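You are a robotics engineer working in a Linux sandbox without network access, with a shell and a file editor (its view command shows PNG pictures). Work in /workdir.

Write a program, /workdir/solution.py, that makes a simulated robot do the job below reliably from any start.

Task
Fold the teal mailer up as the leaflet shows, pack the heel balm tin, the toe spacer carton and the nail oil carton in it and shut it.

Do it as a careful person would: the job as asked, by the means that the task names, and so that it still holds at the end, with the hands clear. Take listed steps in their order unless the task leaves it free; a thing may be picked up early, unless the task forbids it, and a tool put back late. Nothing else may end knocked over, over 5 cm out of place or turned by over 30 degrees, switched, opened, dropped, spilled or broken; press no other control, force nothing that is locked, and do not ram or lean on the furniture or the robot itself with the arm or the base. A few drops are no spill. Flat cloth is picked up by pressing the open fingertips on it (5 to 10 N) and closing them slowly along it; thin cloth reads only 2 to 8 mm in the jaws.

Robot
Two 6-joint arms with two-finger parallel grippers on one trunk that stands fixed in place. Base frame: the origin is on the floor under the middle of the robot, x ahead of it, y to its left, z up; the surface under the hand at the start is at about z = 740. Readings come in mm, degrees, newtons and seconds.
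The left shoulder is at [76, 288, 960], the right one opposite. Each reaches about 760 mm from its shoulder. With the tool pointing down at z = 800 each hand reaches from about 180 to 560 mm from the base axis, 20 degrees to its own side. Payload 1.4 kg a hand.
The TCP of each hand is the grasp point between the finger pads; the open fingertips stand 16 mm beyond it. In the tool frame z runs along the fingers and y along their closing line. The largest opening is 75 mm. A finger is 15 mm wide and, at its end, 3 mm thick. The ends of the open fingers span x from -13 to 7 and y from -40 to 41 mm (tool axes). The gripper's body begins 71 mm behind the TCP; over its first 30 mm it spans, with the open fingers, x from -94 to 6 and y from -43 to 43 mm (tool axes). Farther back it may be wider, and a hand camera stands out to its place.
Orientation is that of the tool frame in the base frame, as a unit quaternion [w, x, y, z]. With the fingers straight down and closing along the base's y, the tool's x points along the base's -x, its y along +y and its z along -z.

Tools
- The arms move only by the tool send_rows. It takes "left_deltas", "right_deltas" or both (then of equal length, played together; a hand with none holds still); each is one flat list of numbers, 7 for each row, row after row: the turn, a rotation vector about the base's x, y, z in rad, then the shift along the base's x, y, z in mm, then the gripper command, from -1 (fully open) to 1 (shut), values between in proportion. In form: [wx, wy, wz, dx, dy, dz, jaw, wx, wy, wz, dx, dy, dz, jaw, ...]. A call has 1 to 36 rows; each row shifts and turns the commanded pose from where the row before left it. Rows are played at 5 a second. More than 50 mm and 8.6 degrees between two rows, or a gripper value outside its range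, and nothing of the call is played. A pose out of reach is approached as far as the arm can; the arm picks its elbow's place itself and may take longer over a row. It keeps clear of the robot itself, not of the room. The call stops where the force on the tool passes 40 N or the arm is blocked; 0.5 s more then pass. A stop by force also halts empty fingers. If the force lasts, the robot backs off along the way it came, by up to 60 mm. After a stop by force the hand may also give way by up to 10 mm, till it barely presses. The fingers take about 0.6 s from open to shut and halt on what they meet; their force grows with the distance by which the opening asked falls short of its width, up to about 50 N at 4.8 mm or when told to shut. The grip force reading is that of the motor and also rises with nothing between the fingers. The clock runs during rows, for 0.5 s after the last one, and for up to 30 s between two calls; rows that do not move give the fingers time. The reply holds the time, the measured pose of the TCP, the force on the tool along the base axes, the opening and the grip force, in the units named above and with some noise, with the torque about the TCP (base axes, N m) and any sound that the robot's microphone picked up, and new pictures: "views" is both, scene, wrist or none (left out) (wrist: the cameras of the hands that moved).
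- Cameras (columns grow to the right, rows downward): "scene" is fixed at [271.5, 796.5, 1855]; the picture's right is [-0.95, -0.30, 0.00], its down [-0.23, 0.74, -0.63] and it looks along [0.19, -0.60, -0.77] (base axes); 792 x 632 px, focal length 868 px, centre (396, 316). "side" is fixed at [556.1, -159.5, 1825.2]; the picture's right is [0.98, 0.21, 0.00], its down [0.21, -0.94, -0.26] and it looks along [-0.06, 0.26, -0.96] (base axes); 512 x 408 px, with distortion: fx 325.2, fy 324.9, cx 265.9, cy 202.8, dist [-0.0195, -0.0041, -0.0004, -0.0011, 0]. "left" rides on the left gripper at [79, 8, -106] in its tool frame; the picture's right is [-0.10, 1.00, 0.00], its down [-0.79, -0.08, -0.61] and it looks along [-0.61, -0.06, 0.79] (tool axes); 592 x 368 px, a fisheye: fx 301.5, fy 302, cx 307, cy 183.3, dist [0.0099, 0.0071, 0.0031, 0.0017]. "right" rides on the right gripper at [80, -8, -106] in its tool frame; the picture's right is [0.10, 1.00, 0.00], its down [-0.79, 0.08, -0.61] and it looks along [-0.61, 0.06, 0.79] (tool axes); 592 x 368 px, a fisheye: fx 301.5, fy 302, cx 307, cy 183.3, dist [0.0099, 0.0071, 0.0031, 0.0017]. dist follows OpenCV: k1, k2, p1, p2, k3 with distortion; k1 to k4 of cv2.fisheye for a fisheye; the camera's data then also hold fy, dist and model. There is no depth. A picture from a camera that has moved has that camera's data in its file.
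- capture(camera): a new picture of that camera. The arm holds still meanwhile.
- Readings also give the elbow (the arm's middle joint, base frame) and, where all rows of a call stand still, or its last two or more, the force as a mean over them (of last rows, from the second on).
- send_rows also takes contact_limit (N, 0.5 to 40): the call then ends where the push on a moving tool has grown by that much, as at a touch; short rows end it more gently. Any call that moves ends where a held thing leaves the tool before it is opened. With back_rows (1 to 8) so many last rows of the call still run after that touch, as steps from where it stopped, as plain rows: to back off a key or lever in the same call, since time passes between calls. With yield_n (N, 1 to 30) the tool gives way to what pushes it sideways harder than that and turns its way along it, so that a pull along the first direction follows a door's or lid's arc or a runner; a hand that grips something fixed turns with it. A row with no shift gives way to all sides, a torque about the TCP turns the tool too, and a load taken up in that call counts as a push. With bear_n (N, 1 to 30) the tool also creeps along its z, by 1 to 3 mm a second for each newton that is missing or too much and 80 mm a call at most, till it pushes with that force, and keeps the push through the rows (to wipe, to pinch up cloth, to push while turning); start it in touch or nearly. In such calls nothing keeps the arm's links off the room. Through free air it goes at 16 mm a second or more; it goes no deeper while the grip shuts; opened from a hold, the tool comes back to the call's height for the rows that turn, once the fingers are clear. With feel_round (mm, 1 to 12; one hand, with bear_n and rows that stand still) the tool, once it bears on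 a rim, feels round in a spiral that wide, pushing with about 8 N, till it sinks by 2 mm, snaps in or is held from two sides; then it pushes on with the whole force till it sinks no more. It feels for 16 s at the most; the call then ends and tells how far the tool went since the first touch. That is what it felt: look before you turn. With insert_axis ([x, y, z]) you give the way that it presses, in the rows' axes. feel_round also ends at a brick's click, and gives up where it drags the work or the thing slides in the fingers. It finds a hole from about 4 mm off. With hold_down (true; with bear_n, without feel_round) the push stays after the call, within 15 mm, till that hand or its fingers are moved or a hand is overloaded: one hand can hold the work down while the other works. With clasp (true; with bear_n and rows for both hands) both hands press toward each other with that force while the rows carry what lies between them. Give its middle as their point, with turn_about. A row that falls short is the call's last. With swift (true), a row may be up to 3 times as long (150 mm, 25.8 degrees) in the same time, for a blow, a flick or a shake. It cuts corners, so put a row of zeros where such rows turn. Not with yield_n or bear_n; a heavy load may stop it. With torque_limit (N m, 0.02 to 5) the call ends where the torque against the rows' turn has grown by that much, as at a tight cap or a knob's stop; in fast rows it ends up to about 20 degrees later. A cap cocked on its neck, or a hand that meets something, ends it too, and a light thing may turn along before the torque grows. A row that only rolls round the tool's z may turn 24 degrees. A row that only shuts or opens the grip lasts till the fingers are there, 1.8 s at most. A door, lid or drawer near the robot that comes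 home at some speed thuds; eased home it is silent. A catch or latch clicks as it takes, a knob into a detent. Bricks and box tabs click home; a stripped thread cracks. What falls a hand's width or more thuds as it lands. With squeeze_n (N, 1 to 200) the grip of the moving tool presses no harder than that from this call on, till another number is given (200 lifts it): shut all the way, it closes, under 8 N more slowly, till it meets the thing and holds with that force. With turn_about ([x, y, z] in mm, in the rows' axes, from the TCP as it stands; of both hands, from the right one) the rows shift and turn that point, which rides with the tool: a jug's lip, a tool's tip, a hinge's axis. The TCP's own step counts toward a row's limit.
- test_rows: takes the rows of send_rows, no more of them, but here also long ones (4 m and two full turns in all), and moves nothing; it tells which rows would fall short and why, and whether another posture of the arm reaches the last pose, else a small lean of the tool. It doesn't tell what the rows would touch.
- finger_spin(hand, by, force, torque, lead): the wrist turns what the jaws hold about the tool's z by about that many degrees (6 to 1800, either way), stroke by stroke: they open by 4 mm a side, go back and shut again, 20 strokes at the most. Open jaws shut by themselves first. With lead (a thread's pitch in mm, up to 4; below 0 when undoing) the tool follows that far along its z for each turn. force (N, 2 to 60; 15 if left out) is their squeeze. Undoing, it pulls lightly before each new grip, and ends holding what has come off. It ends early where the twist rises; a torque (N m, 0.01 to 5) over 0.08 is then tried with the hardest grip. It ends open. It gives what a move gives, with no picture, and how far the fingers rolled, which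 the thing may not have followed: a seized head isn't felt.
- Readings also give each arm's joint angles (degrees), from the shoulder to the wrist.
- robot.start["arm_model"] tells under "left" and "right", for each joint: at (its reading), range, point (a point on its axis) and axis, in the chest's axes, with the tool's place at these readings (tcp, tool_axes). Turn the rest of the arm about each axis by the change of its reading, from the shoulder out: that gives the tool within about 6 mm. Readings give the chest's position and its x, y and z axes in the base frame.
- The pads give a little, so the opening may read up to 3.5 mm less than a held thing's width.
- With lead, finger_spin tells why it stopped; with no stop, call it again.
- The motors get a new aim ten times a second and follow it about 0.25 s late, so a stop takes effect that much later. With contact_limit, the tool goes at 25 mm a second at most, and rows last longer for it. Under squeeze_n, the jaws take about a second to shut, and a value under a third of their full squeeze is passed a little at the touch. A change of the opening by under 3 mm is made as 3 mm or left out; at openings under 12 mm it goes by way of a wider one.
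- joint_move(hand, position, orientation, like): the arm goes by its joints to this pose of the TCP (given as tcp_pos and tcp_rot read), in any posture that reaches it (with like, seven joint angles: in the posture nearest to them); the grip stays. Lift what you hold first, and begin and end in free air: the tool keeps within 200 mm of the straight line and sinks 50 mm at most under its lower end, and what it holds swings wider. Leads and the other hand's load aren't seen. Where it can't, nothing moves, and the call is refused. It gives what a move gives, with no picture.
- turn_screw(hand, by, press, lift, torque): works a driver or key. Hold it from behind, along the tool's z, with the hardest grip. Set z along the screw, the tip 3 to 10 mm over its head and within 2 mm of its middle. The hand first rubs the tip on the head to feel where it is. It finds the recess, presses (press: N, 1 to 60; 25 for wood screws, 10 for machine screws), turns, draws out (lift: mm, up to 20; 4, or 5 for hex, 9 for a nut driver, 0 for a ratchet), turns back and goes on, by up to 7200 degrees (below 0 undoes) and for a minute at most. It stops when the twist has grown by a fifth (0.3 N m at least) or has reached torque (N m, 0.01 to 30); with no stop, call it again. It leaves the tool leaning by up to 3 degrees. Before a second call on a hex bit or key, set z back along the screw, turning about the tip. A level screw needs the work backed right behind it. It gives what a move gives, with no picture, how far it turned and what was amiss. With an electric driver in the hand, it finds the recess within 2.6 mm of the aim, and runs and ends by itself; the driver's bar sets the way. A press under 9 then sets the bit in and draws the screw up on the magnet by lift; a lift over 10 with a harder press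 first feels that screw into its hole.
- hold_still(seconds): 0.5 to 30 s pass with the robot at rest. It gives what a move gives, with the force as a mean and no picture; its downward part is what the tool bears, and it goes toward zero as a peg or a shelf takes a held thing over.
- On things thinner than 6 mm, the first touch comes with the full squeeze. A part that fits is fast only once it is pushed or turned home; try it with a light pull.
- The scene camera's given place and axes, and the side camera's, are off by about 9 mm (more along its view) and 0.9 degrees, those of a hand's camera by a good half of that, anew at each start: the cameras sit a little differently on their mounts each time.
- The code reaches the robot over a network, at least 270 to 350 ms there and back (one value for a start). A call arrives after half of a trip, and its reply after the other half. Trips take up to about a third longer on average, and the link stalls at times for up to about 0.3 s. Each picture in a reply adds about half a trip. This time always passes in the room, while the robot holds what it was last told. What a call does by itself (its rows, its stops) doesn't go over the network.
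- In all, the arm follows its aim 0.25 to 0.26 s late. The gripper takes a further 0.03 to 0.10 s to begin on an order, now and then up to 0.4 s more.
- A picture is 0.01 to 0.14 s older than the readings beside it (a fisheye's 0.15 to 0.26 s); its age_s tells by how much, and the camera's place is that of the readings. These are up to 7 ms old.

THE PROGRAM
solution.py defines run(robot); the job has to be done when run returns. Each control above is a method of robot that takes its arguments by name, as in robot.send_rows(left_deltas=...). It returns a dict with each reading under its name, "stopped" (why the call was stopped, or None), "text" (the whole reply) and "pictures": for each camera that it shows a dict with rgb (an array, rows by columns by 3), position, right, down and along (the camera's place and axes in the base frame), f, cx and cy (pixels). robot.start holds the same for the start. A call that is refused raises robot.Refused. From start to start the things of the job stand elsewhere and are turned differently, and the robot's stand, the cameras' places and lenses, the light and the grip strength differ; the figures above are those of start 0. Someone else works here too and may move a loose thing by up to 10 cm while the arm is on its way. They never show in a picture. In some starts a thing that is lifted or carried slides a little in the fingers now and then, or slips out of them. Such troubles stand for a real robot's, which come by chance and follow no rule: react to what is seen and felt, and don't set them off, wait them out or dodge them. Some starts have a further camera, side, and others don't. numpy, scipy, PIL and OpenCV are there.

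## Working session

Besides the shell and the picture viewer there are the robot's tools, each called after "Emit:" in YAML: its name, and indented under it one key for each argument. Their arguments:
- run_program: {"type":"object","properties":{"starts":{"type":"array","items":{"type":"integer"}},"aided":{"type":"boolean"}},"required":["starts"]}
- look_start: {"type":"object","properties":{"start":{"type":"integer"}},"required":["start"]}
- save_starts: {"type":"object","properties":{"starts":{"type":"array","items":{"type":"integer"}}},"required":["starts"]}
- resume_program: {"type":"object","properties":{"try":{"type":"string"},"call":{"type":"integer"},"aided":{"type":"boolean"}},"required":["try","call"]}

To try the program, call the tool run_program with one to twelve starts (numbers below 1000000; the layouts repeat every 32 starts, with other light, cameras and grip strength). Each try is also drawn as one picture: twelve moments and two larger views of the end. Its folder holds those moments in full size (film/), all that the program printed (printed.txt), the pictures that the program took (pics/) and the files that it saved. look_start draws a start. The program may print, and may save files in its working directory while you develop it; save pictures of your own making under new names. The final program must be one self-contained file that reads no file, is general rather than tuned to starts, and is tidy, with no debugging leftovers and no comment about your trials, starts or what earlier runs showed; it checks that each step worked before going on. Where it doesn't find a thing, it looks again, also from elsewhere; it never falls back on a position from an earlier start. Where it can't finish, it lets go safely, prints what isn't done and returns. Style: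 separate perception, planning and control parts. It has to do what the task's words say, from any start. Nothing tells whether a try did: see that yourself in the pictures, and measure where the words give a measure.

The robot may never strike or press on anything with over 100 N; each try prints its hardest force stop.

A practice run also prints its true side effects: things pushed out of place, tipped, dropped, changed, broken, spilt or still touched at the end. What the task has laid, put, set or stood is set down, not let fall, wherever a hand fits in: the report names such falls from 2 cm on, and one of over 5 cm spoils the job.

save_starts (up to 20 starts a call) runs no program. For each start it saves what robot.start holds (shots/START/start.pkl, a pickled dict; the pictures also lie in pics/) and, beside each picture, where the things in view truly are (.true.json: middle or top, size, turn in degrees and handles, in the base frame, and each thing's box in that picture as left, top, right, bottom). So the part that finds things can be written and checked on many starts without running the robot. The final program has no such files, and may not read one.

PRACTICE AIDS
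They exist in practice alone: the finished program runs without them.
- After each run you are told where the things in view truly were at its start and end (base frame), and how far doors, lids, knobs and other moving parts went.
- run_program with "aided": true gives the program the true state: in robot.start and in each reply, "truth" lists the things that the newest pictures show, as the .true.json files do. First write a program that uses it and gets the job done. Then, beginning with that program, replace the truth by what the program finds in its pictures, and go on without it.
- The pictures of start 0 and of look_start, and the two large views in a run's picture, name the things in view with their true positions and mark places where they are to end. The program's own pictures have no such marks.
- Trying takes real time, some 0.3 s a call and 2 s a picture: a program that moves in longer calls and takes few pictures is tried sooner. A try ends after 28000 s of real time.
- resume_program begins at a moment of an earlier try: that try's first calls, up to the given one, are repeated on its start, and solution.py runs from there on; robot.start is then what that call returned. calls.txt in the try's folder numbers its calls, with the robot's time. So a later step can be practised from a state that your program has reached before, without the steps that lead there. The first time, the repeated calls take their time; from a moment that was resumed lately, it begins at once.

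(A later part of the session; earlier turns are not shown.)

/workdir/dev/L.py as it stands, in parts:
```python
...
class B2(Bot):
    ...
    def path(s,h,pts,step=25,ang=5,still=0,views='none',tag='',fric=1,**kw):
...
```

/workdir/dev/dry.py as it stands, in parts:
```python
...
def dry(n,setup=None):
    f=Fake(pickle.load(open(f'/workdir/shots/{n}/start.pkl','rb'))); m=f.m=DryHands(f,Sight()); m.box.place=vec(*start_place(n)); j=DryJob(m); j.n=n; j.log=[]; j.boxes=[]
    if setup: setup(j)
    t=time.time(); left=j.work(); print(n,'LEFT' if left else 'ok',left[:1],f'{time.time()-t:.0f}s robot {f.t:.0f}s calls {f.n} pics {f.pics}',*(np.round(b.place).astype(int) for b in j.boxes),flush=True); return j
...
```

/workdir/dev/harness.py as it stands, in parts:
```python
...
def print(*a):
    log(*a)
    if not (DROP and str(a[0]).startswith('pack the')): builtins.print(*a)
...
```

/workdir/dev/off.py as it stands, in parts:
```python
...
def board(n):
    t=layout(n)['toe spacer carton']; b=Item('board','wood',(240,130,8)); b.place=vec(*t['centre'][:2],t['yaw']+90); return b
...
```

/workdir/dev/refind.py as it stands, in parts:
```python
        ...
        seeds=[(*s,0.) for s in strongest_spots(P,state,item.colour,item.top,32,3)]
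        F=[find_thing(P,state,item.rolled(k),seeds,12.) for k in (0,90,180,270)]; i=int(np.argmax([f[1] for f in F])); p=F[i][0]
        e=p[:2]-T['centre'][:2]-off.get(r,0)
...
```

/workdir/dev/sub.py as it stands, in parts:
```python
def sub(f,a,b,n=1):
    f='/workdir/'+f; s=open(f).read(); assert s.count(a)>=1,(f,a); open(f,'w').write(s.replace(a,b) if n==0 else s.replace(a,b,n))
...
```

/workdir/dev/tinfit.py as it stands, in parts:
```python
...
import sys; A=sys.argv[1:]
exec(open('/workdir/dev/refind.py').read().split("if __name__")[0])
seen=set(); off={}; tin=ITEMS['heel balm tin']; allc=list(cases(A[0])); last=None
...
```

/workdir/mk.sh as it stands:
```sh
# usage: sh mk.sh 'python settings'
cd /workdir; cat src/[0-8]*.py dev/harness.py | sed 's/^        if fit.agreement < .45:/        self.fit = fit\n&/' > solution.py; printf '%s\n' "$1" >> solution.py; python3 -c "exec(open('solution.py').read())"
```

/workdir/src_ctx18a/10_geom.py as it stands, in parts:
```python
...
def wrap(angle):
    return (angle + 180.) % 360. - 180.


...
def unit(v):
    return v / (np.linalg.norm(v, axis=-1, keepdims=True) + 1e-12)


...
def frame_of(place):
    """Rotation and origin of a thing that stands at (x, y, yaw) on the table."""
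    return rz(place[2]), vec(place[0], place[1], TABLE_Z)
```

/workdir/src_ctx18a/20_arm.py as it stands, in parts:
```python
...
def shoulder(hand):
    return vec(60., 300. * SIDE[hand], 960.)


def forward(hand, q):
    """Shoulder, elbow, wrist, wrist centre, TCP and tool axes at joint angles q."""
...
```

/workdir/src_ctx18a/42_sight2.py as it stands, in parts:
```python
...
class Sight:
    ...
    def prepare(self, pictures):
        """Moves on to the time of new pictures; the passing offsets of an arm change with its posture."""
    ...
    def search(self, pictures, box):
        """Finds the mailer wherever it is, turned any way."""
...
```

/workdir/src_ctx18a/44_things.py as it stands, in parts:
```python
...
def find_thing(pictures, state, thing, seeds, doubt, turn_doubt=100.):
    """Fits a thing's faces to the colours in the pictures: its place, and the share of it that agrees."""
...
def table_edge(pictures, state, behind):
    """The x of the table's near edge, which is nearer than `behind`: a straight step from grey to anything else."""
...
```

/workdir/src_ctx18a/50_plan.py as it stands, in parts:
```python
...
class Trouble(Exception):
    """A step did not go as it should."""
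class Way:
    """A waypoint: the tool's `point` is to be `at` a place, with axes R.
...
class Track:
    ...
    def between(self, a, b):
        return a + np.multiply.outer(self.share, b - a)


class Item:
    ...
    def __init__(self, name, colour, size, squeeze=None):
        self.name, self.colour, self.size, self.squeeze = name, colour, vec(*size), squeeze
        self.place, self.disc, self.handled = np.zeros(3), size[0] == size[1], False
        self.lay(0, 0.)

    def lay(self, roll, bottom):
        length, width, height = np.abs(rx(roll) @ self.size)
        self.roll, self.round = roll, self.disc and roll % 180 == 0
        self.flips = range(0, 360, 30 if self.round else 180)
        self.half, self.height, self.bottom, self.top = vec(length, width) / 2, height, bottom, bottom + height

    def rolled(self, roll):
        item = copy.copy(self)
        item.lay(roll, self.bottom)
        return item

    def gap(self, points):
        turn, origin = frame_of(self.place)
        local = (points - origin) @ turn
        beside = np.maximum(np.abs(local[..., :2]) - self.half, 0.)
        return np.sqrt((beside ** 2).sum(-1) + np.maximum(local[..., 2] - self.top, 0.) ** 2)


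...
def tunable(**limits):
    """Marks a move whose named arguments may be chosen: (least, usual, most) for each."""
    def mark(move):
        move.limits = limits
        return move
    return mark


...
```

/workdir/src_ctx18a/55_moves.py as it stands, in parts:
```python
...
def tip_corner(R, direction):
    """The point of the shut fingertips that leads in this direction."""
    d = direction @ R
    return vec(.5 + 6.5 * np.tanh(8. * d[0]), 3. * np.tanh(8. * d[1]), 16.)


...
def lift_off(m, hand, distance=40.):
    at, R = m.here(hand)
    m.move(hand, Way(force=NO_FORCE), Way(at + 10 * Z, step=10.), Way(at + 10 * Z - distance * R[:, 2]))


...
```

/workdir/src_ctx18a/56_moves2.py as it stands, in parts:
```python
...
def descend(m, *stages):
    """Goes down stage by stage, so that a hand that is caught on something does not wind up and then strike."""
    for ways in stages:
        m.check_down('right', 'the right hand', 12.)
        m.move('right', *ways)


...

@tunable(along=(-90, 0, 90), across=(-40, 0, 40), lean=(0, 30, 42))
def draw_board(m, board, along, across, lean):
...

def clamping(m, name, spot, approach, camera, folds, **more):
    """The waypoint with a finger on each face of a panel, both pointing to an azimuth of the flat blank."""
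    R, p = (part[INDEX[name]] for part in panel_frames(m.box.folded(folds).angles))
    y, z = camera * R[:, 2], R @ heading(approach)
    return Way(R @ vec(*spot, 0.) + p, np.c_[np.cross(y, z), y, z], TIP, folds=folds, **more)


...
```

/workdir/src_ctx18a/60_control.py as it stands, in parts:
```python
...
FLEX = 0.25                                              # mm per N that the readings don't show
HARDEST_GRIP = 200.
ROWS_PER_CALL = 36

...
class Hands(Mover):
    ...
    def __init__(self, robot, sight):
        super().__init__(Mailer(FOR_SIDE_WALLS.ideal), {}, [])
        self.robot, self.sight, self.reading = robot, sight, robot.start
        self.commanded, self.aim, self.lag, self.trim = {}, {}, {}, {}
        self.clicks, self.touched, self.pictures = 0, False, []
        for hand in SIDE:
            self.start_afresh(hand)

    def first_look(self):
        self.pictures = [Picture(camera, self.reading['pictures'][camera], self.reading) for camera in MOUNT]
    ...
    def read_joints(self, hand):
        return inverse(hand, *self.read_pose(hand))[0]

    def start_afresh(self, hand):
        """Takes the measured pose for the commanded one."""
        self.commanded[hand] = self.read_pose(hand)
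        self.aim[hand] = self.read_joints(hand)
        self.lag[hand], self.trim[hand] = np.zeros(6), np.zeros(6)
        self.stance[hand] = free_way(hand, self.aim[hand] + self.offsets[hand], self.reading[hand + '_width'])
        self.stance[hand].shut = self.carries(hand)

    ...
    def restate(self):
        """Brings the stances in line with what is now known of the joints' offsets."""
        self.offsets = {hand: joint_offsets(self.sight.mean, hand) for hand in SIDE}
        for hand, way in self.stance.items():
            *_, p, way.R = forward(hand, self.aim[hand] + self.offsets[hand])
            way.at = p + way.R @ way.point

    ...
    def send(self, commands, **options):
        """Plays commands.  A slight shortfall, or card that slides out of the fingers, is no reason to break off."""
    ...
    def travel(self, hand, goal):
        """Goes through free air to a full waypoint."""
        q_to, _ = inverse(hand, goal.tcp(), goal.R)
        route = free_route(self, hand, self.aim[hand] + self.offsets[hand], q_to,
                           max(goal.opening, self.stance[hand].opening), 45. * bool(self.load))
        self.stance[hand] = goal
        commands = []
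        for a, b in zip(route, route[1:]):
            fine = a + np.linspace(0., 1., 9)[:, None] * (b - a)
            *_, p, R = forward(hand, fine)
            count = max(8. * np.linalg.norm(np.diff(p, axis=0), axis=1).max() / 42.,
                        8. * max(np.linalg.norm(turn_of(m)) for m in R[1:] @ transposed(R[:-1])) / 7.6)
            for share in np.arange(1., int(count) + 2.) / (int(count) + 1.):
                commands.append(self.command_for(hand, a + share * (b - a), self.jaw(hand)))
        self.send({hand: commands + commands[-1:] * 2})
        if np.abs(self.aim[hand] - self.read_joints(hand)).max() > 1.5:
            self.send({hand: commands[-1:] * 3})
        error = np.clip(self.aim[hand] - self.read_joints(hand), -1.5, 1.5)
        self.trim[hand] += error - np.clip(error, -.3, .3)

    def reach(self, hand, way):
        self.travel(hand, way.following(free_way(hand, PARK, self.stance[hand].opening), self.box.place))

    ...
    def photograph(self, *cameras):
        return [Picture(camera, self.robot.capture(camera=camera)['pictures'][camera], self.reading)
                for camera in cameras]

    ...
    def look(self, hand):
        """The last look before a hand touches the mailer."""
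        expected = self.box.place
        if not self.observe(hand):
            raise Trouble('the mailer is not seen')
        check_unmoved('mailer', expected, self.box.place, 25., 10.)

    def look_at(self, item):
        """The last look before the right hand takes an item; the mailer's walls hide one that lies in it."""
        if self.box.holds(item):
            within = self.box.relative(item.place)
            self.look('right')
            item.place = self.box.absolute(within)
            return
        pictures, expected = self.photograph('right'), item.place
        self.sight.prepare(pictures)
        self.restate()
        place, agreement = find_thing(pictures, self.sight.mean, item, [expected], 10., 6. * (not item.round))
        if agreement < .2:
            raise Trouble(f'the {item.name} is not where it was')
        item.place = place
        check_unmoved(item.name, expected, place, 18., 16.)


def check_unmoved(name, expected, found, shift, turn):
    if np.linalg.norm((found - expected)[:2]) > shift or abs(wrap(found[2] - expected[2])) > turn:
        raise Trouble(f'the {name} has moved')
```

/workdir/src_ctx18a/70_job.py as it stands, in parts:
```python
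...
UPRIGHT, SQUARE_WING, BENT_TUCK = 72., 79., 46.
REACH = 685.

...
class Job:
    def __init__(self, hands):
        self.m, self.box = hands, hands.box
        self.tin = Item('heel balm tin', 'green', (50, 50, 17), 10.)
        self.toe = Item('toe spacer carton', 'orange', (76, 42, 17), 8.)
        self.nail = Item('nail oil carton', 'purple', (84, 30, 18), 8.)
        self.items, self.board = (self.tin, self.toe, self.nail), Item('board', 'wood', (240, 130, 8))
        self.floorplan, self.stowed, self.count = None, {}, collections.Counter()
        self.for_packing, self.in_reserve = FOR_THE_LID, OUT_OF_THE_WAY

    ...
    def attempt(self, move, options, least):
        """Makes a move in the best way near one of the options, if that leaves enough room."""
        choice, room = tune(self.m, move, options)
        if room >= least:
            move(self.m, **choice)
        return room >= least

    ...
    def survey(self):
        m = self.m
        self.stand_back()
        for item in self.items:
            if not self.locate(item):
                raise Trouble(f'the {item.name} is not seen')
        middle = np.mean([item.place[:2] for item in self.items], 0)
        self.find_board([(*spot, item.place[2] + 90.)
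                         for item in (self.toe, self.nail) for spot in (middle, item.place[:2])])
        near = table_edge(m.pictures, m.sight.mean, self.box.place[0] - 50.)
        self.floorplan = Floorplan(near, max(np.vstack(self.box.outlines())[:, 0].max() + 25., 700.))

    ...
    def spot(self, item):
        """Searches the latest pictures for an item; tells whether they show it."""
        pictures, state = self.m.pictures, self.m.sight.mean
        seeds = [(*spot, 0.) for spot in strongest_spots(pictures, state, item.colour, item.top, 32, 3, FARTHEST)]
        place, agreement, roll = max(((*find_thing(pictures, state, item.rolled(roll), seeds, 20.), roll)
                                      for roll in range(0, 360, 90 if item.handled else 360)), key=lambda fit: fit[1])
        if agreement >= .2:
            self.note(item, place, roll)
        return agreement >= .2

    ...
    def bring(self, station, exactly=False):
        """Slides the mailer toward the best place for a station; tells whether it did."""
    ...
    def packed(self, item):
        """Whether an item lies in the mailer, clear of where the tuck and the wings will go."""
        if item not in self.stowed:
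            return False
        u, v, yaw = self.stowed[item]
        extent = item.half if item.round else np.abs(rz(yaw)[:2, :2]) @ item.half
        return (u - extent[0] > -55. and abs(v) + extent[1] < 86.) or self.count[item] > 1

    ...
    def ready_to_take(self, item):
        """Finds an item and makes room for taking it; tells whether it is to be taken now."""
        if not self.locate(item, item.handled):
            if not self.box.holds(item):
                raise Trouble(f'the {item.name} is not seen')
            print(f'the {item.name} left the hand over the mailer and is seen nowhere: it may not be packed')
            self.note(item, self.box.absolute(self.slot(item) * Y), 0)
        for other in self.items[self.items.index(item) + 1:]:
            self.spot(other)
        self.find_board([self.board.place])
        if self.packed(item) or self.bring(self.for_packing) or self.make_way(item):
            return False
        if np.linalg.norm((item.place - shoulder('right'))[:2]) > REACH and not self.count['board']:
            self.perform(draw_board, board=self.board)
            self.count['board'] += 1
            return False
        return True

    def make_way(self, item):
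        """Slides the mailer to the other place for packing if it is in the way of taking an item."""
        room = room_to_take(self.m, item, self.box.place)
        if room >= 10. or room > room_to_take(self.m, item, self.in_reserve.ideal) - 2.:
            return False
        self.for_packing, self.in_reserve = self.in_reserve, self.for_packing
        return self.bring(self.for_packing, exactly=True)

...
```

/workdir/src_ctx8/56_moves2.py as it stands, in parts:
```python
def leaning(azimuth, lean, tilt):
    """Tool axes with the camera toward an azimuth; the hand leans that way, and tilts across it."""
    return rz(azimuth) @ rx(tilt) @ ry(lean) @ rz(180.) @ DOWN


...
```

```bash
cd /workdir && cat dev/drypack.py; sed -n 1,45p dev/dry.py | cut -c1-260; cat src/52_places.py; sed -n 80,140p dev/harness.py | cut -c1-250
```

```text
import sys; args=sys.argv[1:]; sys.argv=['x']
exec(open('/workdir/dev/dry.py').read())
G={'front':90,'back':90}; G.update({f+k:90 for f in('left','right') for k in(' front ear',' back ear',' outer',' top',' inner')})
def setup(j):
    if os.environ.get("ASIDE"): j.for_packing,j.in_reserve=j.in_reserve,j.for_packing
    j.survey(); j.box.place=vec(380,70,0); j.box.lock(G); j.box['lid']=5; st=[s for s in j.steps() if s[0].startswith('pack')]; j.steps=lambda:st
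    def attempt(move,options,least):
        c,room=tune(j.m,move,options)
        if move is pack and room<1: print(f"{c['item'].name[:3]} {why(j.m,move,c,1)} f{c['facing']} l{c['lean']:.0f} |",end=' ')
        if room>=least: move(j.m,**c)
        elif move is pack: raise KeyboardInterrupt
        return room>=least
    j.attempt=attempt
for n in args:
    try: dry(int(n),setup)
    except KeyboardInterrupt: print(n,'FAIL')
"""dry run with perfect sight: python3 dev/dry.py starts..."""
import os; os.environ['OPENBLAS_NUM_THREADS']='1'; os.environ['OMP_NUM_THREADS']='1'
exec(open('/workdir/dev/top.py').read().split("if __name__")[0])
from scipy.spatial.transform import Rotation as Ro
cv2.setNumThreads(1)
class Fake:
    class Refused(Exception): pass
    def __init__(s,start): s.pose={}; s.start=start; s.t=0; s.n=0; s.pics=0; s.m=None
    def rep(s):
        r=dict(time_s=s.t,stopped=None,text='',pictures={})
        for h in SIDE:
            p,R=s.pose.get(h,s.m.commanded[h]); q=Ro.from_matrix(R).as_quat()
            r.update({h+'_tcp_pos':list(p),h+'_tcp_rot':[q[3],*q[:3]],h+'_force':[0,0,0],h+'_width':s.m.stance[h].opening})
        return r
    def send_rows(s,left_deltas=None,right_deltas=None,**k):
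        for h,d in (('left',left_deltas),('right',right_deltas)):
            if d is not None:
                d=np.reshape(d,(-1,7)); assert 1<=len(d)<=36 and np.linalg.norm(d[:,:3],axis=1).max()<np.radians(8.6) and np.linalg.norm(d[:,3:6],axis=1).max()<50 and np.abs(d[:,6]).max()<=1; n=len(d)
                p,R=s.pose.get(h,s.m.commanded[h])
                for r in d: p=p+r[3:6]; R=Ro.from_rotvec(r[:3]).as_matrix()@R
                s.pose[h]=p,R
        s.t+=.2*n+.85; s.n+=1; return s.rep()
class DryHands(Hands):
    def check_grip(s,*a): pass
    def until_clicks(s,c,a): return a[:1]
    def observe(s,*h): s.robot.pics+=1+len(h); return True
    def look_at(s,i): s.robot.pics+=1
    def move(s,hand,*w,**k):
        super().move(hand,*w,**k)
        if s.load: st=s.stance['right']; s.true[s.load.item.name]=vec(*st.at[:2],np.degrees(np.arctan2(st.R[0,1],-st.R[1,1]))-s.load.flip)
class DryJob(Job):
    def survey(s):
        n=s.n; s.stand_back(); s.board.place=board(n).place; s.m.true={i.name:vec(*layout(n)[i.name]['centre'][:2],layout(n)[i.name]['yaw']) for i in s.items}
        for i in s.items: s.spot(i)
        s.m.blocks=[s.board,*s.items]; s.floorplan=Floorplan(EDGE[n],max(np.vstack(s.box.outlines())[:,0].max()+25.,700.))
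    def find_board(s,seeds):
        s.m.blocks=[s.board,*s.items]
        if s.count['board']==1:
            s.count['board']+=1; d=30*unit((shoulder('right')-s.board.place)*(X+Y)); s.board.place+=d; s.m.true[s.tin.name]+=d
    def spot(s,i): s.note(i,s.m.true[i.name],0); return True
    def attempt(s,move,options,least):
        t=time.time(); c,room=tune(s.m,move,options); y=why(s.m,move,c,1)
        if V or room<(LIM if room>=least else 99): print(f'  {s.n} {move.__name__} {y}{"" if room>=least else " REFUSED"} at',np.round(s.box.place).astype(int),*([show({k:v for k,v in c.items() if k!='item'}),f'{time.time()-t:.1f}s'] if V else []))
        if room>=least:
            move(s.m,**c); s.log.append(move.__name__)
# ======================================================================
# Planning: where on the table the mailer is worked on
# ======================================================================

class Station:
    """A place at which some folds come easy, how much each of x, y and yaw matters, and
    the spots (panel, u, v) around the mailer that the fingers need there."""

    def __init__(self, ideal, scale, elbow_room=()):
        self.ideal, self.scale, self.elbow_room = vec(*ideal), vec(*scale), elbow_room

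    def awkwardness(self, places):
        off = places - self.ideal
        return np.linalg.norm(np.c_[off[:, :2], wrap(off[:, 2])] / self.scale, axis=1)


FOR_END_WALLS = Station((415, 120, 89), (35, 70, 5), [('base', -150, v) for v in (-50, 0, 50)])
FOR_SIDE_WALLS = Station((380, 70, 0), (30, 60, 6), [('right inner', u, -265) for u in (-25, 10)])
FOR_THE_LID = Station((400, 85, 3), (18, 35, 7))
OUT_OF_THE_WAY = Station((390, 135, 3), (18, 20, 7))


class Floorplan:
    """The part of the table, from its near edge to a far limit, on which the mailer may be slid."""

    ROOM = 15.

    def __init__(self, near, far):
        self.near, self.far = near, far

    def leeway(self, m, places, spots=()):
        """The room that the mailer, folded as it is, would have at each place."""
        R, p = panel_frames(m.box.angles)
        rim = apply(R[EDGE_PANEL[::3]], EDGE_POINT[::3]) + p[EDGE_PANEL[::3]]
        rim = np.vstack([rim] + [m.box.on_panel(*spot)[0] for spot in spots])
        points = rim @ transposed(rz(places[:, 2])) + (places * (X + Y) + TABLE_Z * Z)[:, None]
        rooms = [block.gap(points) - 20. * block.handled for block in m.blocks if not m.box.holds(block)]
        rooms += [self.far - points[..., 0], points[..., 0] - 130.]
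        return np.minimum(np.min(rooms, (0, 2)), places[:, 0] - self.near - 35.)

    def cost(self, m, station, places):
        overhang = (self.near - places[:, 0] + HALF_DEPTH * np.abs(cos(places[:, 2]))
                    + HALF_WIDTH * np.abs(sin(places[:, 2])))
        crowding = self.ROOM - self.leeway(m, places, station.elbow_room)
        return station.awkwardness(places) + np.maximum(overhang - 5., 0.) / 10. + np.maximum(crowding / 5., 0.) ** 2

    def better_place(self, m, station, gain):
        """The best place for a station, or None if the mailer stands about as well already."""
        grid = itertools.product(np.arange(-20., 121., 10.), np.arange(-60., 261., 20.), np.arange(-1.5, 1.6, .5))
        places = station.ideal + np.array(list(grid)) * (1., 1., station.scale[2])
        costs = self.cost(m, station, places)
        if self.cost(m, station, m.box.place[None])[0] < costs.min() + gain:
            return None
        return places[np.argmin(costs)]

    def route(self, m, goal):
        """Places by which the mailer slides to a goal clear of everything else."""
        start = m.box.place
        change = vec(*(goal - start)[:2], wrap(goal[2] - start[2]))
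        share = np.linspace(0., 1., 17)[1:, None]
        wanted = np.minimum(self.leeway(m, start[None]) + 60. * share[:, 0] - 5., self.ROOM)
        rated = []
        for bulge in itertools.product((0, -25, 25, -50, 50), range(0, 201, 25), (0, -.1, .1, -.2, .2)):
            places = start + share * change + 4. * share * (1. - share) * bulge * vec(1., 1., change[2])
            lack = np.maximum(wanted - self.leeway(m, places), 0.).sum()
            rated.append((20. * lack + np.abs(bulge) @ (1., 1., 200.), places[1::2]))
        return min(rated, key=lambda entry: entry[0])[1]


        last.update({n:a for n,a in ang.items() if abs(a-last.get(n,0))>THR})
    def observe(s,*hands):
        before=s.sight.mean[ANGLES].copy(); exp=s.box.place.copy(); pre=_dumps(({k:v for k,v in s.sight.__dict__.items() if k!='fit'},s.box,s.touched,{k:v for k,v in s.reading.items() if k not in('pictures','truth')}))
        seen=s.seen=super().observe(*hands); LOOKS[s.robot.calls]=pre; d=s.box.place-exp
        s.compare('look '+''.join(h[0] for h in hands)+f' {s.sight.fit.agreement:.2f}'+('' if seen else ' UNSEEN')+(' moved'+ints(d) if np.abs(d).max()>6 else ''),before); return seen
    def item_err(s,item,tag):
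        T=truth_of(s.robot.truth)[2].get(item.name)
        FINDS.append((s.robot.calls,tag,item.name,item.place.copy(),(item.roll,item.bottom,item.handled),s.sight.mean.copy(),{k:v for k,v in s.reading.items() if k not in('pictures','truth')},T))
        log(f'   [{s.robot.calls}] {tag} {item.name[:4]}',ints(item.place),f'roll {item.roll} bot {item.bottom:.0f} q '+' '.join(f'{q:.2f}' for q in LASTQ[-4 if item.handled and tag!='look_at' else -1:]),*(['true',ints(T['centre']),T['yaw'],'tilt',T.
    def look_at(s,item):
        try: super().look_at(item)
        finally: s.item_err(item,'look_at')
LASTQ=[0]; _find_thing=find_thing
def find_thing(*a,**k):
    r=_find_thing(*a,**k); LASTQ.append(r[1]); return r
class Enough(Exception): pass
class DevJob(Job):
    def mark(s):
        m=s.m; MARKS[m.robot.calls]=_dumps(s)
    def steps(s):
        skip=bool(FROM)
        for name,done,advance in super().steps():
            skip=skip and not name.startswith(FROM)
            if skip: continue
            def go(name=name,advance=advance):
                s.mark()
                if STOP and name.startswith(STOP): raise Enough()
                s.count[name]+=1
                if s.count[name]>MAXTRY: raise Enough()
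                if not s.m.__dict__.get('seen',True): raise Enough()
                log(f'# {name} @{s.m.robot.calls} t={s.m.reading["time_s"]:.0f} real={time.time()-T0:.0f}'); advance()
            yield name,done,go
    def spot(s,item,*a,**k):
        r=super().spot(item,*a,**k); s.m.item_err(item,f'spot {r}'); return r
    def find_board(s,*a):
        super().find_board(*a); T=truth_of(s.m.robot.truth)[2].get('order board'); log(f'   board',ints(s.board.place),f'q {LASTQ[-1]:.2f}',*([ints(T['centre']),T['yaw']] if T else []))
    def attempt(s,move,options,least):
        c,room=tune(s.m,move,options); r=Rehearsal(s.m); move(r,**c); M=r.margins(); i=M.min(0).argmin()
        log(f' = {move.__name__} {COLS[i]}={room:.0f}@{M[:,i].argmin()}/{len(M)}{"" if room>=least else " REFUSED"}',' '.join(f'{k}={v:.0f}' if not isinstance(v,str) else v for k,v in c.items() if isinstance(v,(float,int,str,np.floating)))[:110],ints
        CUR[0]=move.__name__
        try:
            if room>=least: move(s.m,**c)
        finally: CUR[0]=None
        return room>=least
COLS=['Lik','Lbox','Ltab','Lblk','Ltrunk','Rik','Rbox','Rtab','Rblk','Rtrunk','arms']
DROP=0; DROPAT=(5,26); DROPS=collections.Counter(); FINDS=[]; MARKS={}; LOOKS={}; CUR=[None]; SNAP={}; SPLIT=False; STOP=None; FROM=None; MAXTRY=7; T0=time.time(); RESUME=None
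def _dumps(o):
    import sys,types
    mod=sys.modules.setdefault('solmod',types.ModuleType('solmod'))
    for k,v in list(globals().items()):
        if isinstance(v,(type,types.FunctionType)) and getattr(v,'__module__',None) in (globals().get('__name__'),'solmod','builtins',None) and getattr(v,'__qualname__','')==k:
            v.__module__='solmod'; setattr(mod,k,v)
    return pickle.dumps(o)
DevHands.__getstate__=lambda s:{**{k:v for k,v in s.__dict__.items() if k not in('robot','pictures')},'reading':{k:v for k,v in s.reading.items() if k not in('pictures','truth')}}
Sight.__getstate__=lambda s:{k:v for k,v in s.__dict__.items() if k!='fit'}
def run(robot):
    global T0; T0=time.time(); LOG.clear(); MARKS.clear(); LOOKS.clear()
    rec=Recorder(robot,RESUME[1] if RESUME else 0); job=None
    try:
        if RESUME:
            d=[x for x in os.listdir('/workdir/runs') if x.startswith(RESUME[0])][0]; _dumps(0)
```

```bash
cd /workdir && cat > dev/slips.py <<'E'
import glob,re
n=0
for f in sorted(glob.glob('runs/0[4-9]*/trace.txt')):
    L=open(f).read().split('\n')
    if not L[0].startswith('# find') or not any(l.startswith('# pack') for l in L): continue
    n+=1; last=None; drop=False
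    for i,l in enumerate(L):
        if 'look_at' in l: last=l
        m=re.match(r'pack the (\w+).*: (.*)',l)
        if m and ('left the tool' in l or 'fingers stand' in l or 'moved' in l or 'not where' in l):
            nxt=[x for x in L[i:] if re.search('spot \w+ '+m.group(1)[:3],x) and 'true' in x]
            print(f[5:-10],m.group(1),m.group(2)[-42:],'|',last.split('true')[-1] if last and 'true' in last else '','->',nxt[0].split('true')[-1] if nxt else '')
print(n)
E
python3 dev/slips.py 2>/dev/null | grep -v 083_start182 | cut -c1-170
```

```text
053_start22 heel the heel balm tin has moved |  [755 -188 756] 65.0 tilt 0 ->  [755 -188 756] 65.0 tilt 0
053_start22 heel the heel balm tin has moved |  [755 -188 756] 65.0 tilt 0 ->  [755 -188 756] 65.0 tilt 0
053_start3 toe the commanded pose is now the measured one |  [342 -93 756] -95.0 tilt 0 ->  [339 -89 756] -93.0 tilt 0
053_start4 nail the nail oil carton has moved |  [564 -125 757] -44.0 tilt 0 ->  [564 -125 757] -44.0 tilt 0
053_start6 nail the mailer has moved |  [556 -55 757] -53.0 tilt 0 ->  [371 152 752] -176.0 tilt 0
059_start14 toe the toe spacer carton is not where it was |  [323 -260 756] 13.0 tilt 0 ->  [323 -260 756] 13.0 tilt 0
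059_start14 nail the nail oil carton is not where it was |  [320 -257 757] 10.0 tilt 0 ->  [320 -257 757] 10.0 tilt 0
059_start14 nail the nail oil carton is not where it was |  [343 -375 757] 22.0 tilt 13 ->  [343 -375 757] 22.0 tilt 13
059_start18 heel the heel balm tin has moved |  [547 -216 756] 169.0 tilt 0 ->  [547 -216 756] 169.0 tilt 0
068_start19 heel ght fingers stand 0 mm apart, not 44 to 55 |  [401 -197 756] -155.0 tilt 0 ->  [450 -257 756] -155.0 tilt 0
068_start24 heel ght fingers stand 0 mm apart, not 44 to 55 |  [658 -270 756] 66.0 tilt 0 ->  [577 -245 756] 66.0 tilt 0
068_start28 toe the commanded pose is now the measured one |  [365 -150 756] -74.0 tilt 0 ->  [416 35 751] 15.0 tilt 0
068_start33 nail the nail oil carton is not where it was |  [438 -179 757] 15.0 tilt 0 ->  [438 -179 757] 15.0 tilt 0
068_start33 heel the commanded pose is now the measured one |  [454 -249 756] 8.0 tilt 0 ->  [374 -103 757] 54.0 tilt 0
068_start36 nail the nail oil carton is not where it was |  [395 111 752] -179.0 tilt 0 ->  [395 111 752] -179.0 tilt 0
068_start36 nail the nail oil carton is not where it was |  [395 111 752] -179.0 tilt 0 ->  [395 111 752] -179.0 tilt 0
068_start36 nail the nail oil carton is not where it was |  [395 111 752] -179.0 tilt 0 ->  [395 111 752] -179.0 tilt 0
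068_start36 nail the nail oil carton is not where it was |  [395 111 752] -179.0 tilt 0 ->  [395 111 752] -179.0 tilt 0
068_start36 nail the nail oil carton is not where it was |  [395 111 752] -179.0 tilt 0 ->  [395 111 752] -179.0 tilt 0
068_start36 nail the nail oil carton is not where it was |  [395 111 752] -179.0 tilt 0 ->  [395 111 752] -179.0 tilt 0
068_start36 nail the nail oil carton is not where it was |  [395 111 752] -179.0 tilt 0 -> 
069_start39 nail ght fingers stand 0 mm apart, not 24 to 35 |  [504 -356 757] -143.0 tilt 0 ->  [496 -323 757] -160.0 tilt 0
069_start39 heel the commanded pose is now the measured one |  [424 -227 756] -153.0 tilt 0 ->  [425 -225 757] -151.0 tilt 0
069_start44 toe ght fingers stand 0 mm apart, not 36 to 47 |  [516 -298 756] -177.0 tilt 0 ->  [534 -282 756] -176.0 tilt 0
071_start61 toe ght fingers stand 0 mm apart, not 36 to 47 |  [415 -59 748] 3.0 tilt 180 ->  [414 -61 748] 5.0 tilt 180
071_start61 toe ght fingers stand 0 mm apart, not 36 to 47 |  ->  [414 -61 748] 5.0 tilt 180
071_start61 toe ght fingers stand 0 mm apart, not 36 to 47 |  [414 -61 748] 5.0 tilt 180 ->  [421 -58 748] 5.0 tilt 180
071_start61 toe ght fingers stand 0 mm apart, not 36 to 47 |  [421 -58 748] 5.0 tilt 180 ->  [431 -79 748] 7.0 tilt 180
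071_start61 toe ght fingers stand 0 mm apart, not 36 to 47 |  [431 -79 748] 7.0 tilt 180 ->  [442 -90 748] 7.0 tilt 180
071_start61 toe ght fingers stand 0 mm apart, not 36 to 47 |  ->  [442 -90 748] 7.0 tilt 180
071_start61 toe ght fingers stand 0 mm apart, not 36 to 47 |  [442 -90 748] 7.0 tilt 180 ->  [441 -100 748] 6.0 tilt 180
071_start61 toe ght fingers stand 0 mm apart, not 36 to 47 |  [441 -100 748] 6.0 tilt 180 -> 
071_start62 heel the heel balm tin is not where it was |  [303 -88 749] 122.0 tilt 0 ->  [303 -88 749] 122.0 tilt 0
071_start63 toe ht fingers stand 17 mm apart, not 36 to 47 |  [403 -189 766] 25.0 tilt 30 ->  [414 -185 769] 24.0 tilt 90
071_start63 toe the toe spacer carton has moved |  [401 -102 755] 10.0 tilt 167 ->  [401 -102 755] 10.0 tilt 167
071_start63 toe the toe spacer carton has moved |  [401 -102 755] 10.0 tilt 167 ->  [401 -102 755] 10.0 tilt 167
071_start63 toe the toe spacer carton has moved |  [401 -102 755] 10.0 tilt 167 ->  [401 -102 755] 10.0 tilt 167
071_start63 toe the toe spacer carton has moved |  [401 -102 755] 10.0 tilt 167 ->  [401 -102 755] 10.0 tilt 167
071_start63 toe the toe spacer carton has moved |  [401 -102 755] 10.0 tilt 167 ->  [401 -102 755] 10.0 tilt 167
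071_start63 toe the toe spacer carton has moved |  [401 -102 755] 10.0 tilt 167 ->  [401 -102 755] 10.0 tilt 167
071_start63 toe the toe spacer carton has moved |  [401 -102 755] 10.0 tilt 167 -> 
071_start64 toe the toe spacer carton has moved |  [381 -40 748] 178.0 tilt 180 ->  [381 -40 748] 178.0 tilt 180
071_start64 toe ht fingers stand 36 mm apart, not 36 to 47 |  [381 -40 748] 178.0 tilt 180 ->  [386 -34 748] -178.0 tilt 180
071_start64 toe ght fingers stand 0 mm apart, not 10 to 75 |  [386 -34 748] -178.0 tilt 180 ->  [393 -25 748] 179.0 tilt 180
071_start64 toe ht fingers stand 36 mm apart, not 36 to 47 |  ->  [393 -25 748] 179.0 tilt 180
071_start64 toe ht fingers stand 32 mm apart, not 36 to 47 |  [393 -25 748] 179.0 tilt 180 ->  [397 -18 748] 179.0 tilt 180
071_start64 toe ht fingers stand 30 mm apart, not 36 to 47 |  [397 -18 748] 179.0 tilt 180 ->  [400 -9 748] 178.0 tilt 180
071_start64 toe ht fingers stand 34 mm apart, not 36 to 47 |  [400 -9 748] 178.0 tilt 180 -> 
071_start65 toe ht fingers stand 26 mm apart, not 36 to 47 |  [417 -36 761] 16.0 tilt 90 ->  [419 -37 761] 4.0 tilt 90
071_start65 toe the toe spacer carton has moved |  [419 -37 761] 4.0 tilt 90 ->  [419 -37 761] 4.0 tilt 90
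071_start65 toe the toe spacer carton has moved |  [419 -37 761] 4.0 tilt 90 ->  [419 -37 761] 4.0 tilt 90
071_start65 toe the toe spacer carton has moved |  [419 -37 761] 4.0 tilt 90 ->  [419 -37 761] 4.0 tilt 90
071_start65 toe the toe spacer carton has moved |  [419 -37 761] 4.0 tilt 90 ->  [419 -37 761] 4.0 tilt 90
071_start65 toe the toe spacer carton has moved |  [419 -37 761] 4.0 tilt 90 ->  [419 -37 761] 4.0 tilt 90
071_start65 toe the toe spacer carton has moved |  [419 -37 761] 4.0 tilt 90 -> 
071_start66 toe ght fingers stand 0 mm apart, not 36 to 47 |  [326 -109 762] 122.0 tilt 22 ->  [343 -149 768] 102.0 tilt 25
071_start66 toe the toe spacer carton has moved |  [343 -149 768] 102.0 tilt 25 ->  [343 -149 768] 102.0 tilt 25
071_start66 toe the toe spacer carton has moved |  [343 -149 768] 102.0 tilt 25 ->  [343 -149 768] 102.0 tilt 25
071_start66 toe the toe spacer carton has moved |  [343 -149 768] 102.0 tilt 25 ->  [343 -149 768] 102.0 tilt 25
071_start66 toe the toe spacer carton has moved |  [343 -149 768] 102.0 tilt 25 ->  [343 -149 768] 102.0 tilt 25
071_start66 toe the toe spacer carton has moved |  [343 -149 768] 102.0 tilt 25 ->  [343 -149 768] 102.0 tilt 25
071_start66 toe the toe spacer carton has moved |  [343 -149 768] 102.0 tilt 25 ->  [343 -149 768] 102.0 tilt 25
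071_start66 toe the toe spacer carton has moved |  [343 -149 768] 102.0 tilt 25 ->  [343 -149 768] 102.0 tilt 25
071_start66 toe the toe spacer carton has moved |  [343 -149 768] 102.0 tilt 25 ->  [343 -149 768] 102.0 tilt 25
071_start66 toe the toe spacer carton has moved |  [343 -149 768] 102.0 tilt 25 -> 
071_start67 toe ght fingers stand 0 mm apart, not 36 to 47 |  [376 -28 769] -154.0 tilt 76 ->  [380 -46 748] 168.0 tilt 0
071_start67 heel ht fingers stand 55 mm apart, not 44 to 55 |  [379 44 761] 111.0 tilt 25 ->  [379 25 760] 116.0 tilt 25
071_start67 heel ht fingers stand 56 mm apart, not 44 to 55 |  [379 25 760] 116.0 tilt 25 ->  [387 1 761] 111.0 tilt 25
071_start67 heel ht fingers stand 37 mm apart, not 44 to 55 |  [387 1 761] 111.0 tilt 25 ->  [362 21 768] 96.0 tilt 81
077_start130 heel the commanded pose is now the measured one |  [518 -147 756] 95.0 tilt 0 ->  [518 -148 756] 95.0 tilt 0
077_start134 nail ght fingers stand 2 mm apart, not 13 to 23 |  [556 -55 757] -53.0 tilt 0 ->  [551 -59 757] -57.0 tilt 0
077_start139 toe ght fingers stand 0 mm apart, not 10 to 75 |  [336 -357 756] -168.0 tilt 0 ->  [324 -372 756] -175.0 tilt 0
083_start180 toe the toe spacer carton has moved |  [305 -332 756] 88.0 tilt 0 ->  [305 -332 756] 88.0 tilt 0
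083_start180 nail the nail oil carton has moved |  [230 -328 757] 93.0 tilt 0 ->  [230 -328 757] 93.0 tilt 0
083_start181 heel ght fingers stand 0 mm apart, not 12 to 22 |  [526 -95 756] 92.0 tilt 0 ->  [531 -71 756] 101.0 tilt 0
77
```

```bash
cd /workdir && python3 - <<'E'
import sys; sys.path.insert(0,'dev')
from sub import *
f='src/60_control.py'
sub(f,"""        self.clicks, self.touched, self.pictures = 0, False, []
""","""        self.clicks, self.touched, self.pictures, self.unsure = 0, False, [], set()
""")
sub(f,"""                    self.start_afresh(hand)
                if stopped and 'left""","""                    self.start_afresh(hand)
                    self.unsure.add(hand)
                if stopped and 'left""")
sub(f,'''        """Goes through free air to a full waypoint."""
''','''        """Goes through free air to a full waypoint.  After a stop, that shows what the commanded pose truly is."""
''')
sub(f,"""            self.send({hand: commands[-1:] * 3})
        error =""","""            self.send({hand: commands[-1:] * 3})
        if hand in self.unsure:
            self.unsure.remove(hand)
            self.commanded[hand] = forward(hand, self.read_joints(hand) + self.lag[hand])[4:]
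            self.send({hand: commands[-1:] * 4})
        error =""")
between(f,"        pictures, expected = self.photograph('right'), item.place\n","\n\ndef check_unmoved","""        pictures = self.photograph('right')
        self.sight.prepare(pictures)
        self.restate()
        place, agreement = max((find_thing(pictures, self.sight.mean, item.laid(item.roll, item.bottom + sag),
                                           [item.place], 10., 6. * (not item.round)) for sag in UNREAD_SAGS),
                               key=lambda fit: fit[1])
        if agreement < .2:
            raise Trouble(f'the {item.name} is not where it was')
        expected = min(item.place, item.from_close_by, key=lambda known: np.linalg.norm((known - place)[:2]))
        item.place = item.from_close_by = place
        check_unmoved(item.name, expected, place, 18., 360. if item.round else 16.)
""")
sub(f,"HARDEST_GRIP = 200.\n","UNREAD_SAGS = (0., 4., 8.)                               # mm that a hand may hang lower than it is thought to\nHARDEST_GRIP = 200.\n")
f='src/50_plan.py'
sub(f,"""    def rolled(self, roll):
        item = copy.copy(self)
        item.lay(roll, self.bottom)""","""    def laid(self, roll, bottom):
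        item = copy.copy(self)
        item.lay(roll, bottom)""")
sub(f,"""        self.place, self.disc, self.handled = np.zeros(3), size[0] == size[1], False
""","""        self.place = self.from_close_by = np.zeros(3)
        self.disc, self.handled = size[0] == size[1], False
""")
f='src/70_job.py'
sub(f,"""        place, agreement, roll = max(((*find_thing(pictures, state, item.rolled(roll), seeds, 20.), roll)
""","""        place, agreement, roll = max(((*find_thing(pictures, state, item.laid(roll, item.bottom), seeds, 20.), roll)
""")
sub('dev/refind.py','item.rolled(k)','item.laid(k,item.bottom)')
E
grep -n "rolled" src/*.py; cat src/10_geom.py | sed -n 1,100p
```

```text
src/50_plan.py:75:    """A thing on the table.  Its long side lies along its yaw; once handled, it may have rolled about that side."""
src/55_moves.py:380:    """The waypoint at which the inner finger holds a side wall at an angle, rolled over by another."""
src/55_moves.py:413:    fork, rolled = Fork(outer, -side, lean, 0.), m.box[top] + m.box[inner]
src/55_moves.py:418:                            wall, max(roll, rolled), *more)
src/55_moves.py:424:    m.reach(hand, Way(first.at + vec(0., side * 40., rolled / 3), first.R, first.point, 0.,
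src/70_job.py:238:        rolled = self.box[hand + ' top'] + self.box[hand + ' inner']
src/70_job.py:239:        if self.m.clicks and self.box[hand + ' outer'] > 75. and rolled > 160.:
"""Folds a die-cut mailer, packs three things in it and shuts it.

Lengths are in mm, angles in degrees and forces in N.  The mailer's frame has
its origin on the table under the middle of the base, x toward the lid, y to
the left and z up.
"""
import collections
import copy
import itertools
import re
from functools import partial

import cv2
import numpy as np
from scipy.signal import fftconvolve

# ======================================================================
# Geometry
# ======================================================================

X, Y, Z = np.eye(3)
DOWN = np.diag([-1., 1., -1.])
TABLE_Z = 740.


def vec(*values):
    return np.array(values, float)


def sin(angle):
    return np.sin(np.radians(angle))


def cos(angle):
    return np.cos(np.radians(angle))


def wrap(angle):
    return (angle + 180.) % 360. - 180.


def heading(azimuth):
    return np.stack([cos(azimuth), sin(azimuth), 0. * azimuth], -1)


def unit(v):
    return v / (np.linalg.norm(v, axis=-1, keepdims=True) + 1e-12)


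def axis_rotation(axis, angle):
    """Rotation (or a stack of them) about coordinate axis 0, 1 or 2."""
    c, s = cos(angle), sin(angle)
    i, j = (axis + 1) % 3, (axis + 2) % 3
    R = np.zeros(np.shape(angle) + (3, 3))
    R[..., axis, axis] = 1.
    R[..., i, i] = R[..., j, j] = c
    R[..., j, i], R[..., i, j] = s, -s
    return R


def rx(angle):
    return axis_rotation(0, angle)


def ry(angle):
    return axis_rotation(1, angle)


def rz(angle):
    return axis_rotation(2, angle)


def rotation(turn):
    """Rotation matrix of a rotation vector in degrees."""
    return cv2.Rodrigues(np.radians(np.asarray(turn, float)))[0]


def turn_of(R):
    """Rotation vector, in degrees, of a rotation matrix."""
    return np.degrees(cv2.Rodrigues(R)[0][:, 0])


def from_quaternion(q):
    w, v = q[0], np.array(q[1:], float)
    return rotation(unit(v) * 2 * np.degrees(np.arctan2(np.linalg.norm(v), w)))


def apply(R, v):
    return (R @ np.asarray(v, float)[..., None])[..., 0]


def transposed(R):
    return np.swapaxes(R, -1, -2)


def frame_of(place):
    """Rotation and origin of a thing that stands at (x, y, yaw) on the table."""
    return rz(place[2]), vec(place[0], place[1], TABLE_Z)
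```

```bash
cd /workdir && python3 - <<'E'
import sys; sys.path.insert(0,'dev')
from sub import *
f='src/60_control.py'
between(f,"        expected = min(item.place, item.from_close_by","","""        expected = item.place, item.from_close_by
        item.place = item.from_close_by = place
        check_unmoved(item.name, expected, place, 18., 180. if item.round else 16.)


def check_unmoved(name, expected, found, shift, turn):
    \"\"\"A thing has to be found near one of the places at which it is expected.\"\"\"
    off = found - np.array(expected)
    if ((np.linalg.norm(off[:, :2], axis=1) > shift) | (np.abs(wrap(off[:, 2])) > turn)).all():
        raise Trouble(f'the {name} has moved')

""")
sub(f,"check_unmoved('mailer', expected,","check_unmoved('mailer', [expected],")
f='src/56_moves2.py'
between(f,"@tunable(along=(-90, 0, 90), across","\n\ndef clamping",'''@tunable(lean=(0, 20, 42), swing=(-40, 0, 40))
def draw_board(m, board, distance, lean, swing):
    """Draws the board toward the right shoulder, with the shut fingertips on a bare spot of it."""
    turn, origin = frame_of(board.place)
    home = unit((shoulder('right') - origin) * (X + Y)) @ turn
    R = leaning(np.degrees(np.arctan2(home[1], home[0])) + swing, lean, 0.)
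    spots = np.array(list(itertools.product(*np.linspace(16. - board.half, board.half - 16., 25).T, [board.top])))
    room = np.min([block.gap(origin + (spots - 5 * home) @ turn.T) for block in m.blocks if block is not board], 0)
    spot = spots[np.argmax(np.minimum(room, 22.) + .05 * spots @ home - .1 * np.abs(spots @ np.cross(home, Z)))]

    def touching(shift, **more):
        return Way(spot + shift, R, tip_corner(R, -Z), 0., frame=board.place, **more)

    m.reach('right', touching(60 * Z))
    m.look_at(board)
    descend(m, [touching(25 * Z, step=12.)], [touching(-2 * Z, step=5.)],
            [Way(force=-12 * Z), touching(distance * home, force=4 * home - 12 * Z, step=5.), Way(rows=2)])
    lift_off(m, 'right')
''')
f='src/70_job.py'
between(f,"        if self.packed(item) or self.bring(self.for_packing) or self.make_way(item):","    def make_way",'''        return not (self.packed(item) or self.bring(self.for_packing) or self.draw_near(item) or self.make_way(item))

    def draw_near(self, item):
        """Draws the board nearer, but never far out of its place, if an item is out of reach; tells whether it did."""
        allowed = 38. - np.linalg.norm((self.board.place - self.homes[self.board])[:2])
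        if np.linalg.norm((item.place - shoulder('right'))[:2]) < REACH or allowed < 14. or self.count['board'] > 3:
            return False
        self.count['board'] += 1
        return self.attempt(draw_board, [dict(board=self.board, distance=allowed)], -10.)

''')
sub(f,"""        near = table_edge(""","""        self.homes = {thing: thing.place for thing in m.blocks}
        near = table_edge(""")
sub(f,"""        self.floorplan, self.stowed, self.count = None, {}, collections.Counter()""","""        self.floorplan, self.homes, self.stowed, self.count = None, {}, {}, collections.Counter()""")
sub(f,"REACH = 685.","REACH = 670.")
sub('dev/dry.py',"s.m.blocks=[s.board,*s.items]; s.floorplan","s.m.blocks=[s.board,*s.items]; s.homes={t:t.place.copy() for t in s.m.blocks}; s.floorplan")
E
tail -c 200 src_ctx18a/60_control.py | od -c | tail -3; sh mk.sh "" ; sed -n 140,175p dev/harness.py | cut -c1-250; sed -n 45,70p dev/dry.py | cut -c1-250; head -20 dev/top.py | cut -c1-200; V=1 python3 dev/drypack.py 22; grep -n "board" runs/083_start182/trace.txt | head -3
```

```text
0000260   h   e       {   n   a   m   e   }       h   a   s       m   o
0000300   v   e   d   '   )  \n  \n  \n
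0000310
            d=[x for x in os.listdir('/workdir/runs') if x.startswith(RESUME[0])][0]; _dumps(0)
            MARKS.update({k:v for k,v in pickle.load(open(f'/workdir/runs/{d}/marks.pkl','rb')).items() if k<=RESUME[1]})
            job=pickle.loads(MARKS[RESUME[1]]); job.m.robot=rec; job.count.clear(); job.m.observe(*SIDE)
            if 'prepare' in globals(): prepare(job)
        else:
            m=DevHands(rec,Sight()); m.first_look(); job=DevJob(m)
        print('UNDONE',job.work()[:1])
    except Enough: print('stopped')
    except Exception: print(traceback.format_exc()[-900:])
    finally:
        print('wall',time.strftime('%H:%M:%S',time.gmtime(T0)),time.strftime('%H:%M:%S',time.gmtime()),'calls',rec.calls,'time',job and job.m.reading['time_s'],'real',round(time.time()-T0))
        for n,o in (('finds',FINDS),('marks',MARKS),('looks',LOOKS),('log',rec.log)): pickle.dump(o,open(n+'.pkl','wb'))
        open('trace.txt','w').write('\n'.join(LOG)+'\n')
            move(s.m,**c); s.log.append(move.__name__)
            if 'route' in c: s.boxes.append(s.box.folded({}))
        return room>=least
V=os.environ.get('V'); LIM=float(os.environ.get('LIM',-6))
def dry(n,setup=None):
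    f=Fake(pickle.load(open(f'/workdir/shots/{n}/start.pkl','rb'))); m=f.m=DryHands(f,Sight()); m.box.place=vec(*start_place(n)); j=DryJob(m); j.n=n; j.log=[]; j.boxes=[]
    if setup: setup(j)
    t=time.time(); left=j.work(); print(n,'LEFT' if left else 'ok',left[:1],f'{time.time()-t:.0f}s robot {f.t:.0f}s calls {f.n} pics {f.pics}',*(np.round(b.place).astype(int) for b in j.boxes),flush=True); return j
if sys.argv[0].endswith('dry.py'):
    for n in sys.argv[1:]: dry(int(n))
exec(open('/workdir/dev/off.py').read())
def topview(n,boxes=None,k=.2,label=''):
    im=np.full((int(760*k)+2,int(1300*k),3),255,np.uint8)
    pr=lambda P:np.round(np.c_[(680-np.array(P)[:,1])*k,(860-np.array(P)[:,0])*k]*8).astype(np.int32)
    cv2.fillPoly(im,[pr([(EDGE[n],-900),(EDGE[n],900),(0,900),(0,-900)])],(200,200,200),8,3)
    b=board(n); T,o=frame_of(b.place); cv2.fillPoly(im,[pr([o+T@vec(sx*120,sy*65,0) for sx,sy in((1,1),(1,-1),(-1,-1),(-1,1))])],(110,180,230),cv2.LINE_AA,3)
    for nm,col in (('heel balm tin',(0,170,0)),('toe spacer carton',(0,90,255)),('nail oil carton',(160,0,120))): cv2.circle(im,tuple(pr([layout(n)[nm]['centre']])[0]),30,col,-1,8,3)
    for box,col in zip(boxes or [Mailer(start_place(n))],((140,140,0),(0,0,220),(220,0,0),(0,150,0))):
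        for P in box.outlines(): cv2.polylines(im,[pr(P)],True,col,1,cv2.LINE_AA,3)
    for h in SIDE: cv2.circle(im,tuple(pr([shoulder(h)+50*X])[0]),30,(0,0,0),-1,8,3)
    cv2.putText(im,f'{n} {label}',(2,12),0,.45,(0,0,0),1); im[:,-1]=0; im[-1]=0; return im
def sheet(ims,cols,out='/workdir/v/a.png'):
    ims=list(ims)+[np.zeros_like(ims[0])]*(-len(ims)%cols); cv2.imwrite(out,np.vstack([np.hstack(ims[i:i+cols]) for i in range(0,len(ims),cols)]))
if __name__=='__main__' and sys.argv[0].endswith('top.py'):
    sheet([topview(n) for n in range(32)],6)
    for n in range(32):
        P=np.vstack(Mailer(start_place(n)).outlines()); b=board(n); T,o=frame_of(b.place); B=np.array([o+T@vec(sx*120,sy*65,0) for sx in(1,-1) for sy in(1,-1)])
        print(f'{n}:{EDGE[n]}/{P[:,0].min()-EDGE[n]:.0f}/{B[:,0].min()-EDGE[n]:.0f}/{P[:,0].max()-EDGE[n]:.0f}',end='  ')
hee Rik=-13@0/22 f180 l49 | 22 ok [] 19s robot 118s calls 46 pics 35
8:   board [677 -161 160] q 0.57
213:   board [674 -162 161] q 0.66
214: = draw_board Rblk=4@4/9 along=12 across=18 lean=35 
```

```bash
cd /workdir && cat > dev/prep.txt <<'E'
def prepare(job):
    job.m.unsure=set(); job.homes={t:t.place for t in job.m.blocks}
    for t in job.m.blocks: t.from_close_by=np.zeros(3)
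E
sh mk.sh "RESUME=('083_start177',31); STOP='fold up the back'
$(cat dev/prep.txt)"
```

```text
(no output)
```

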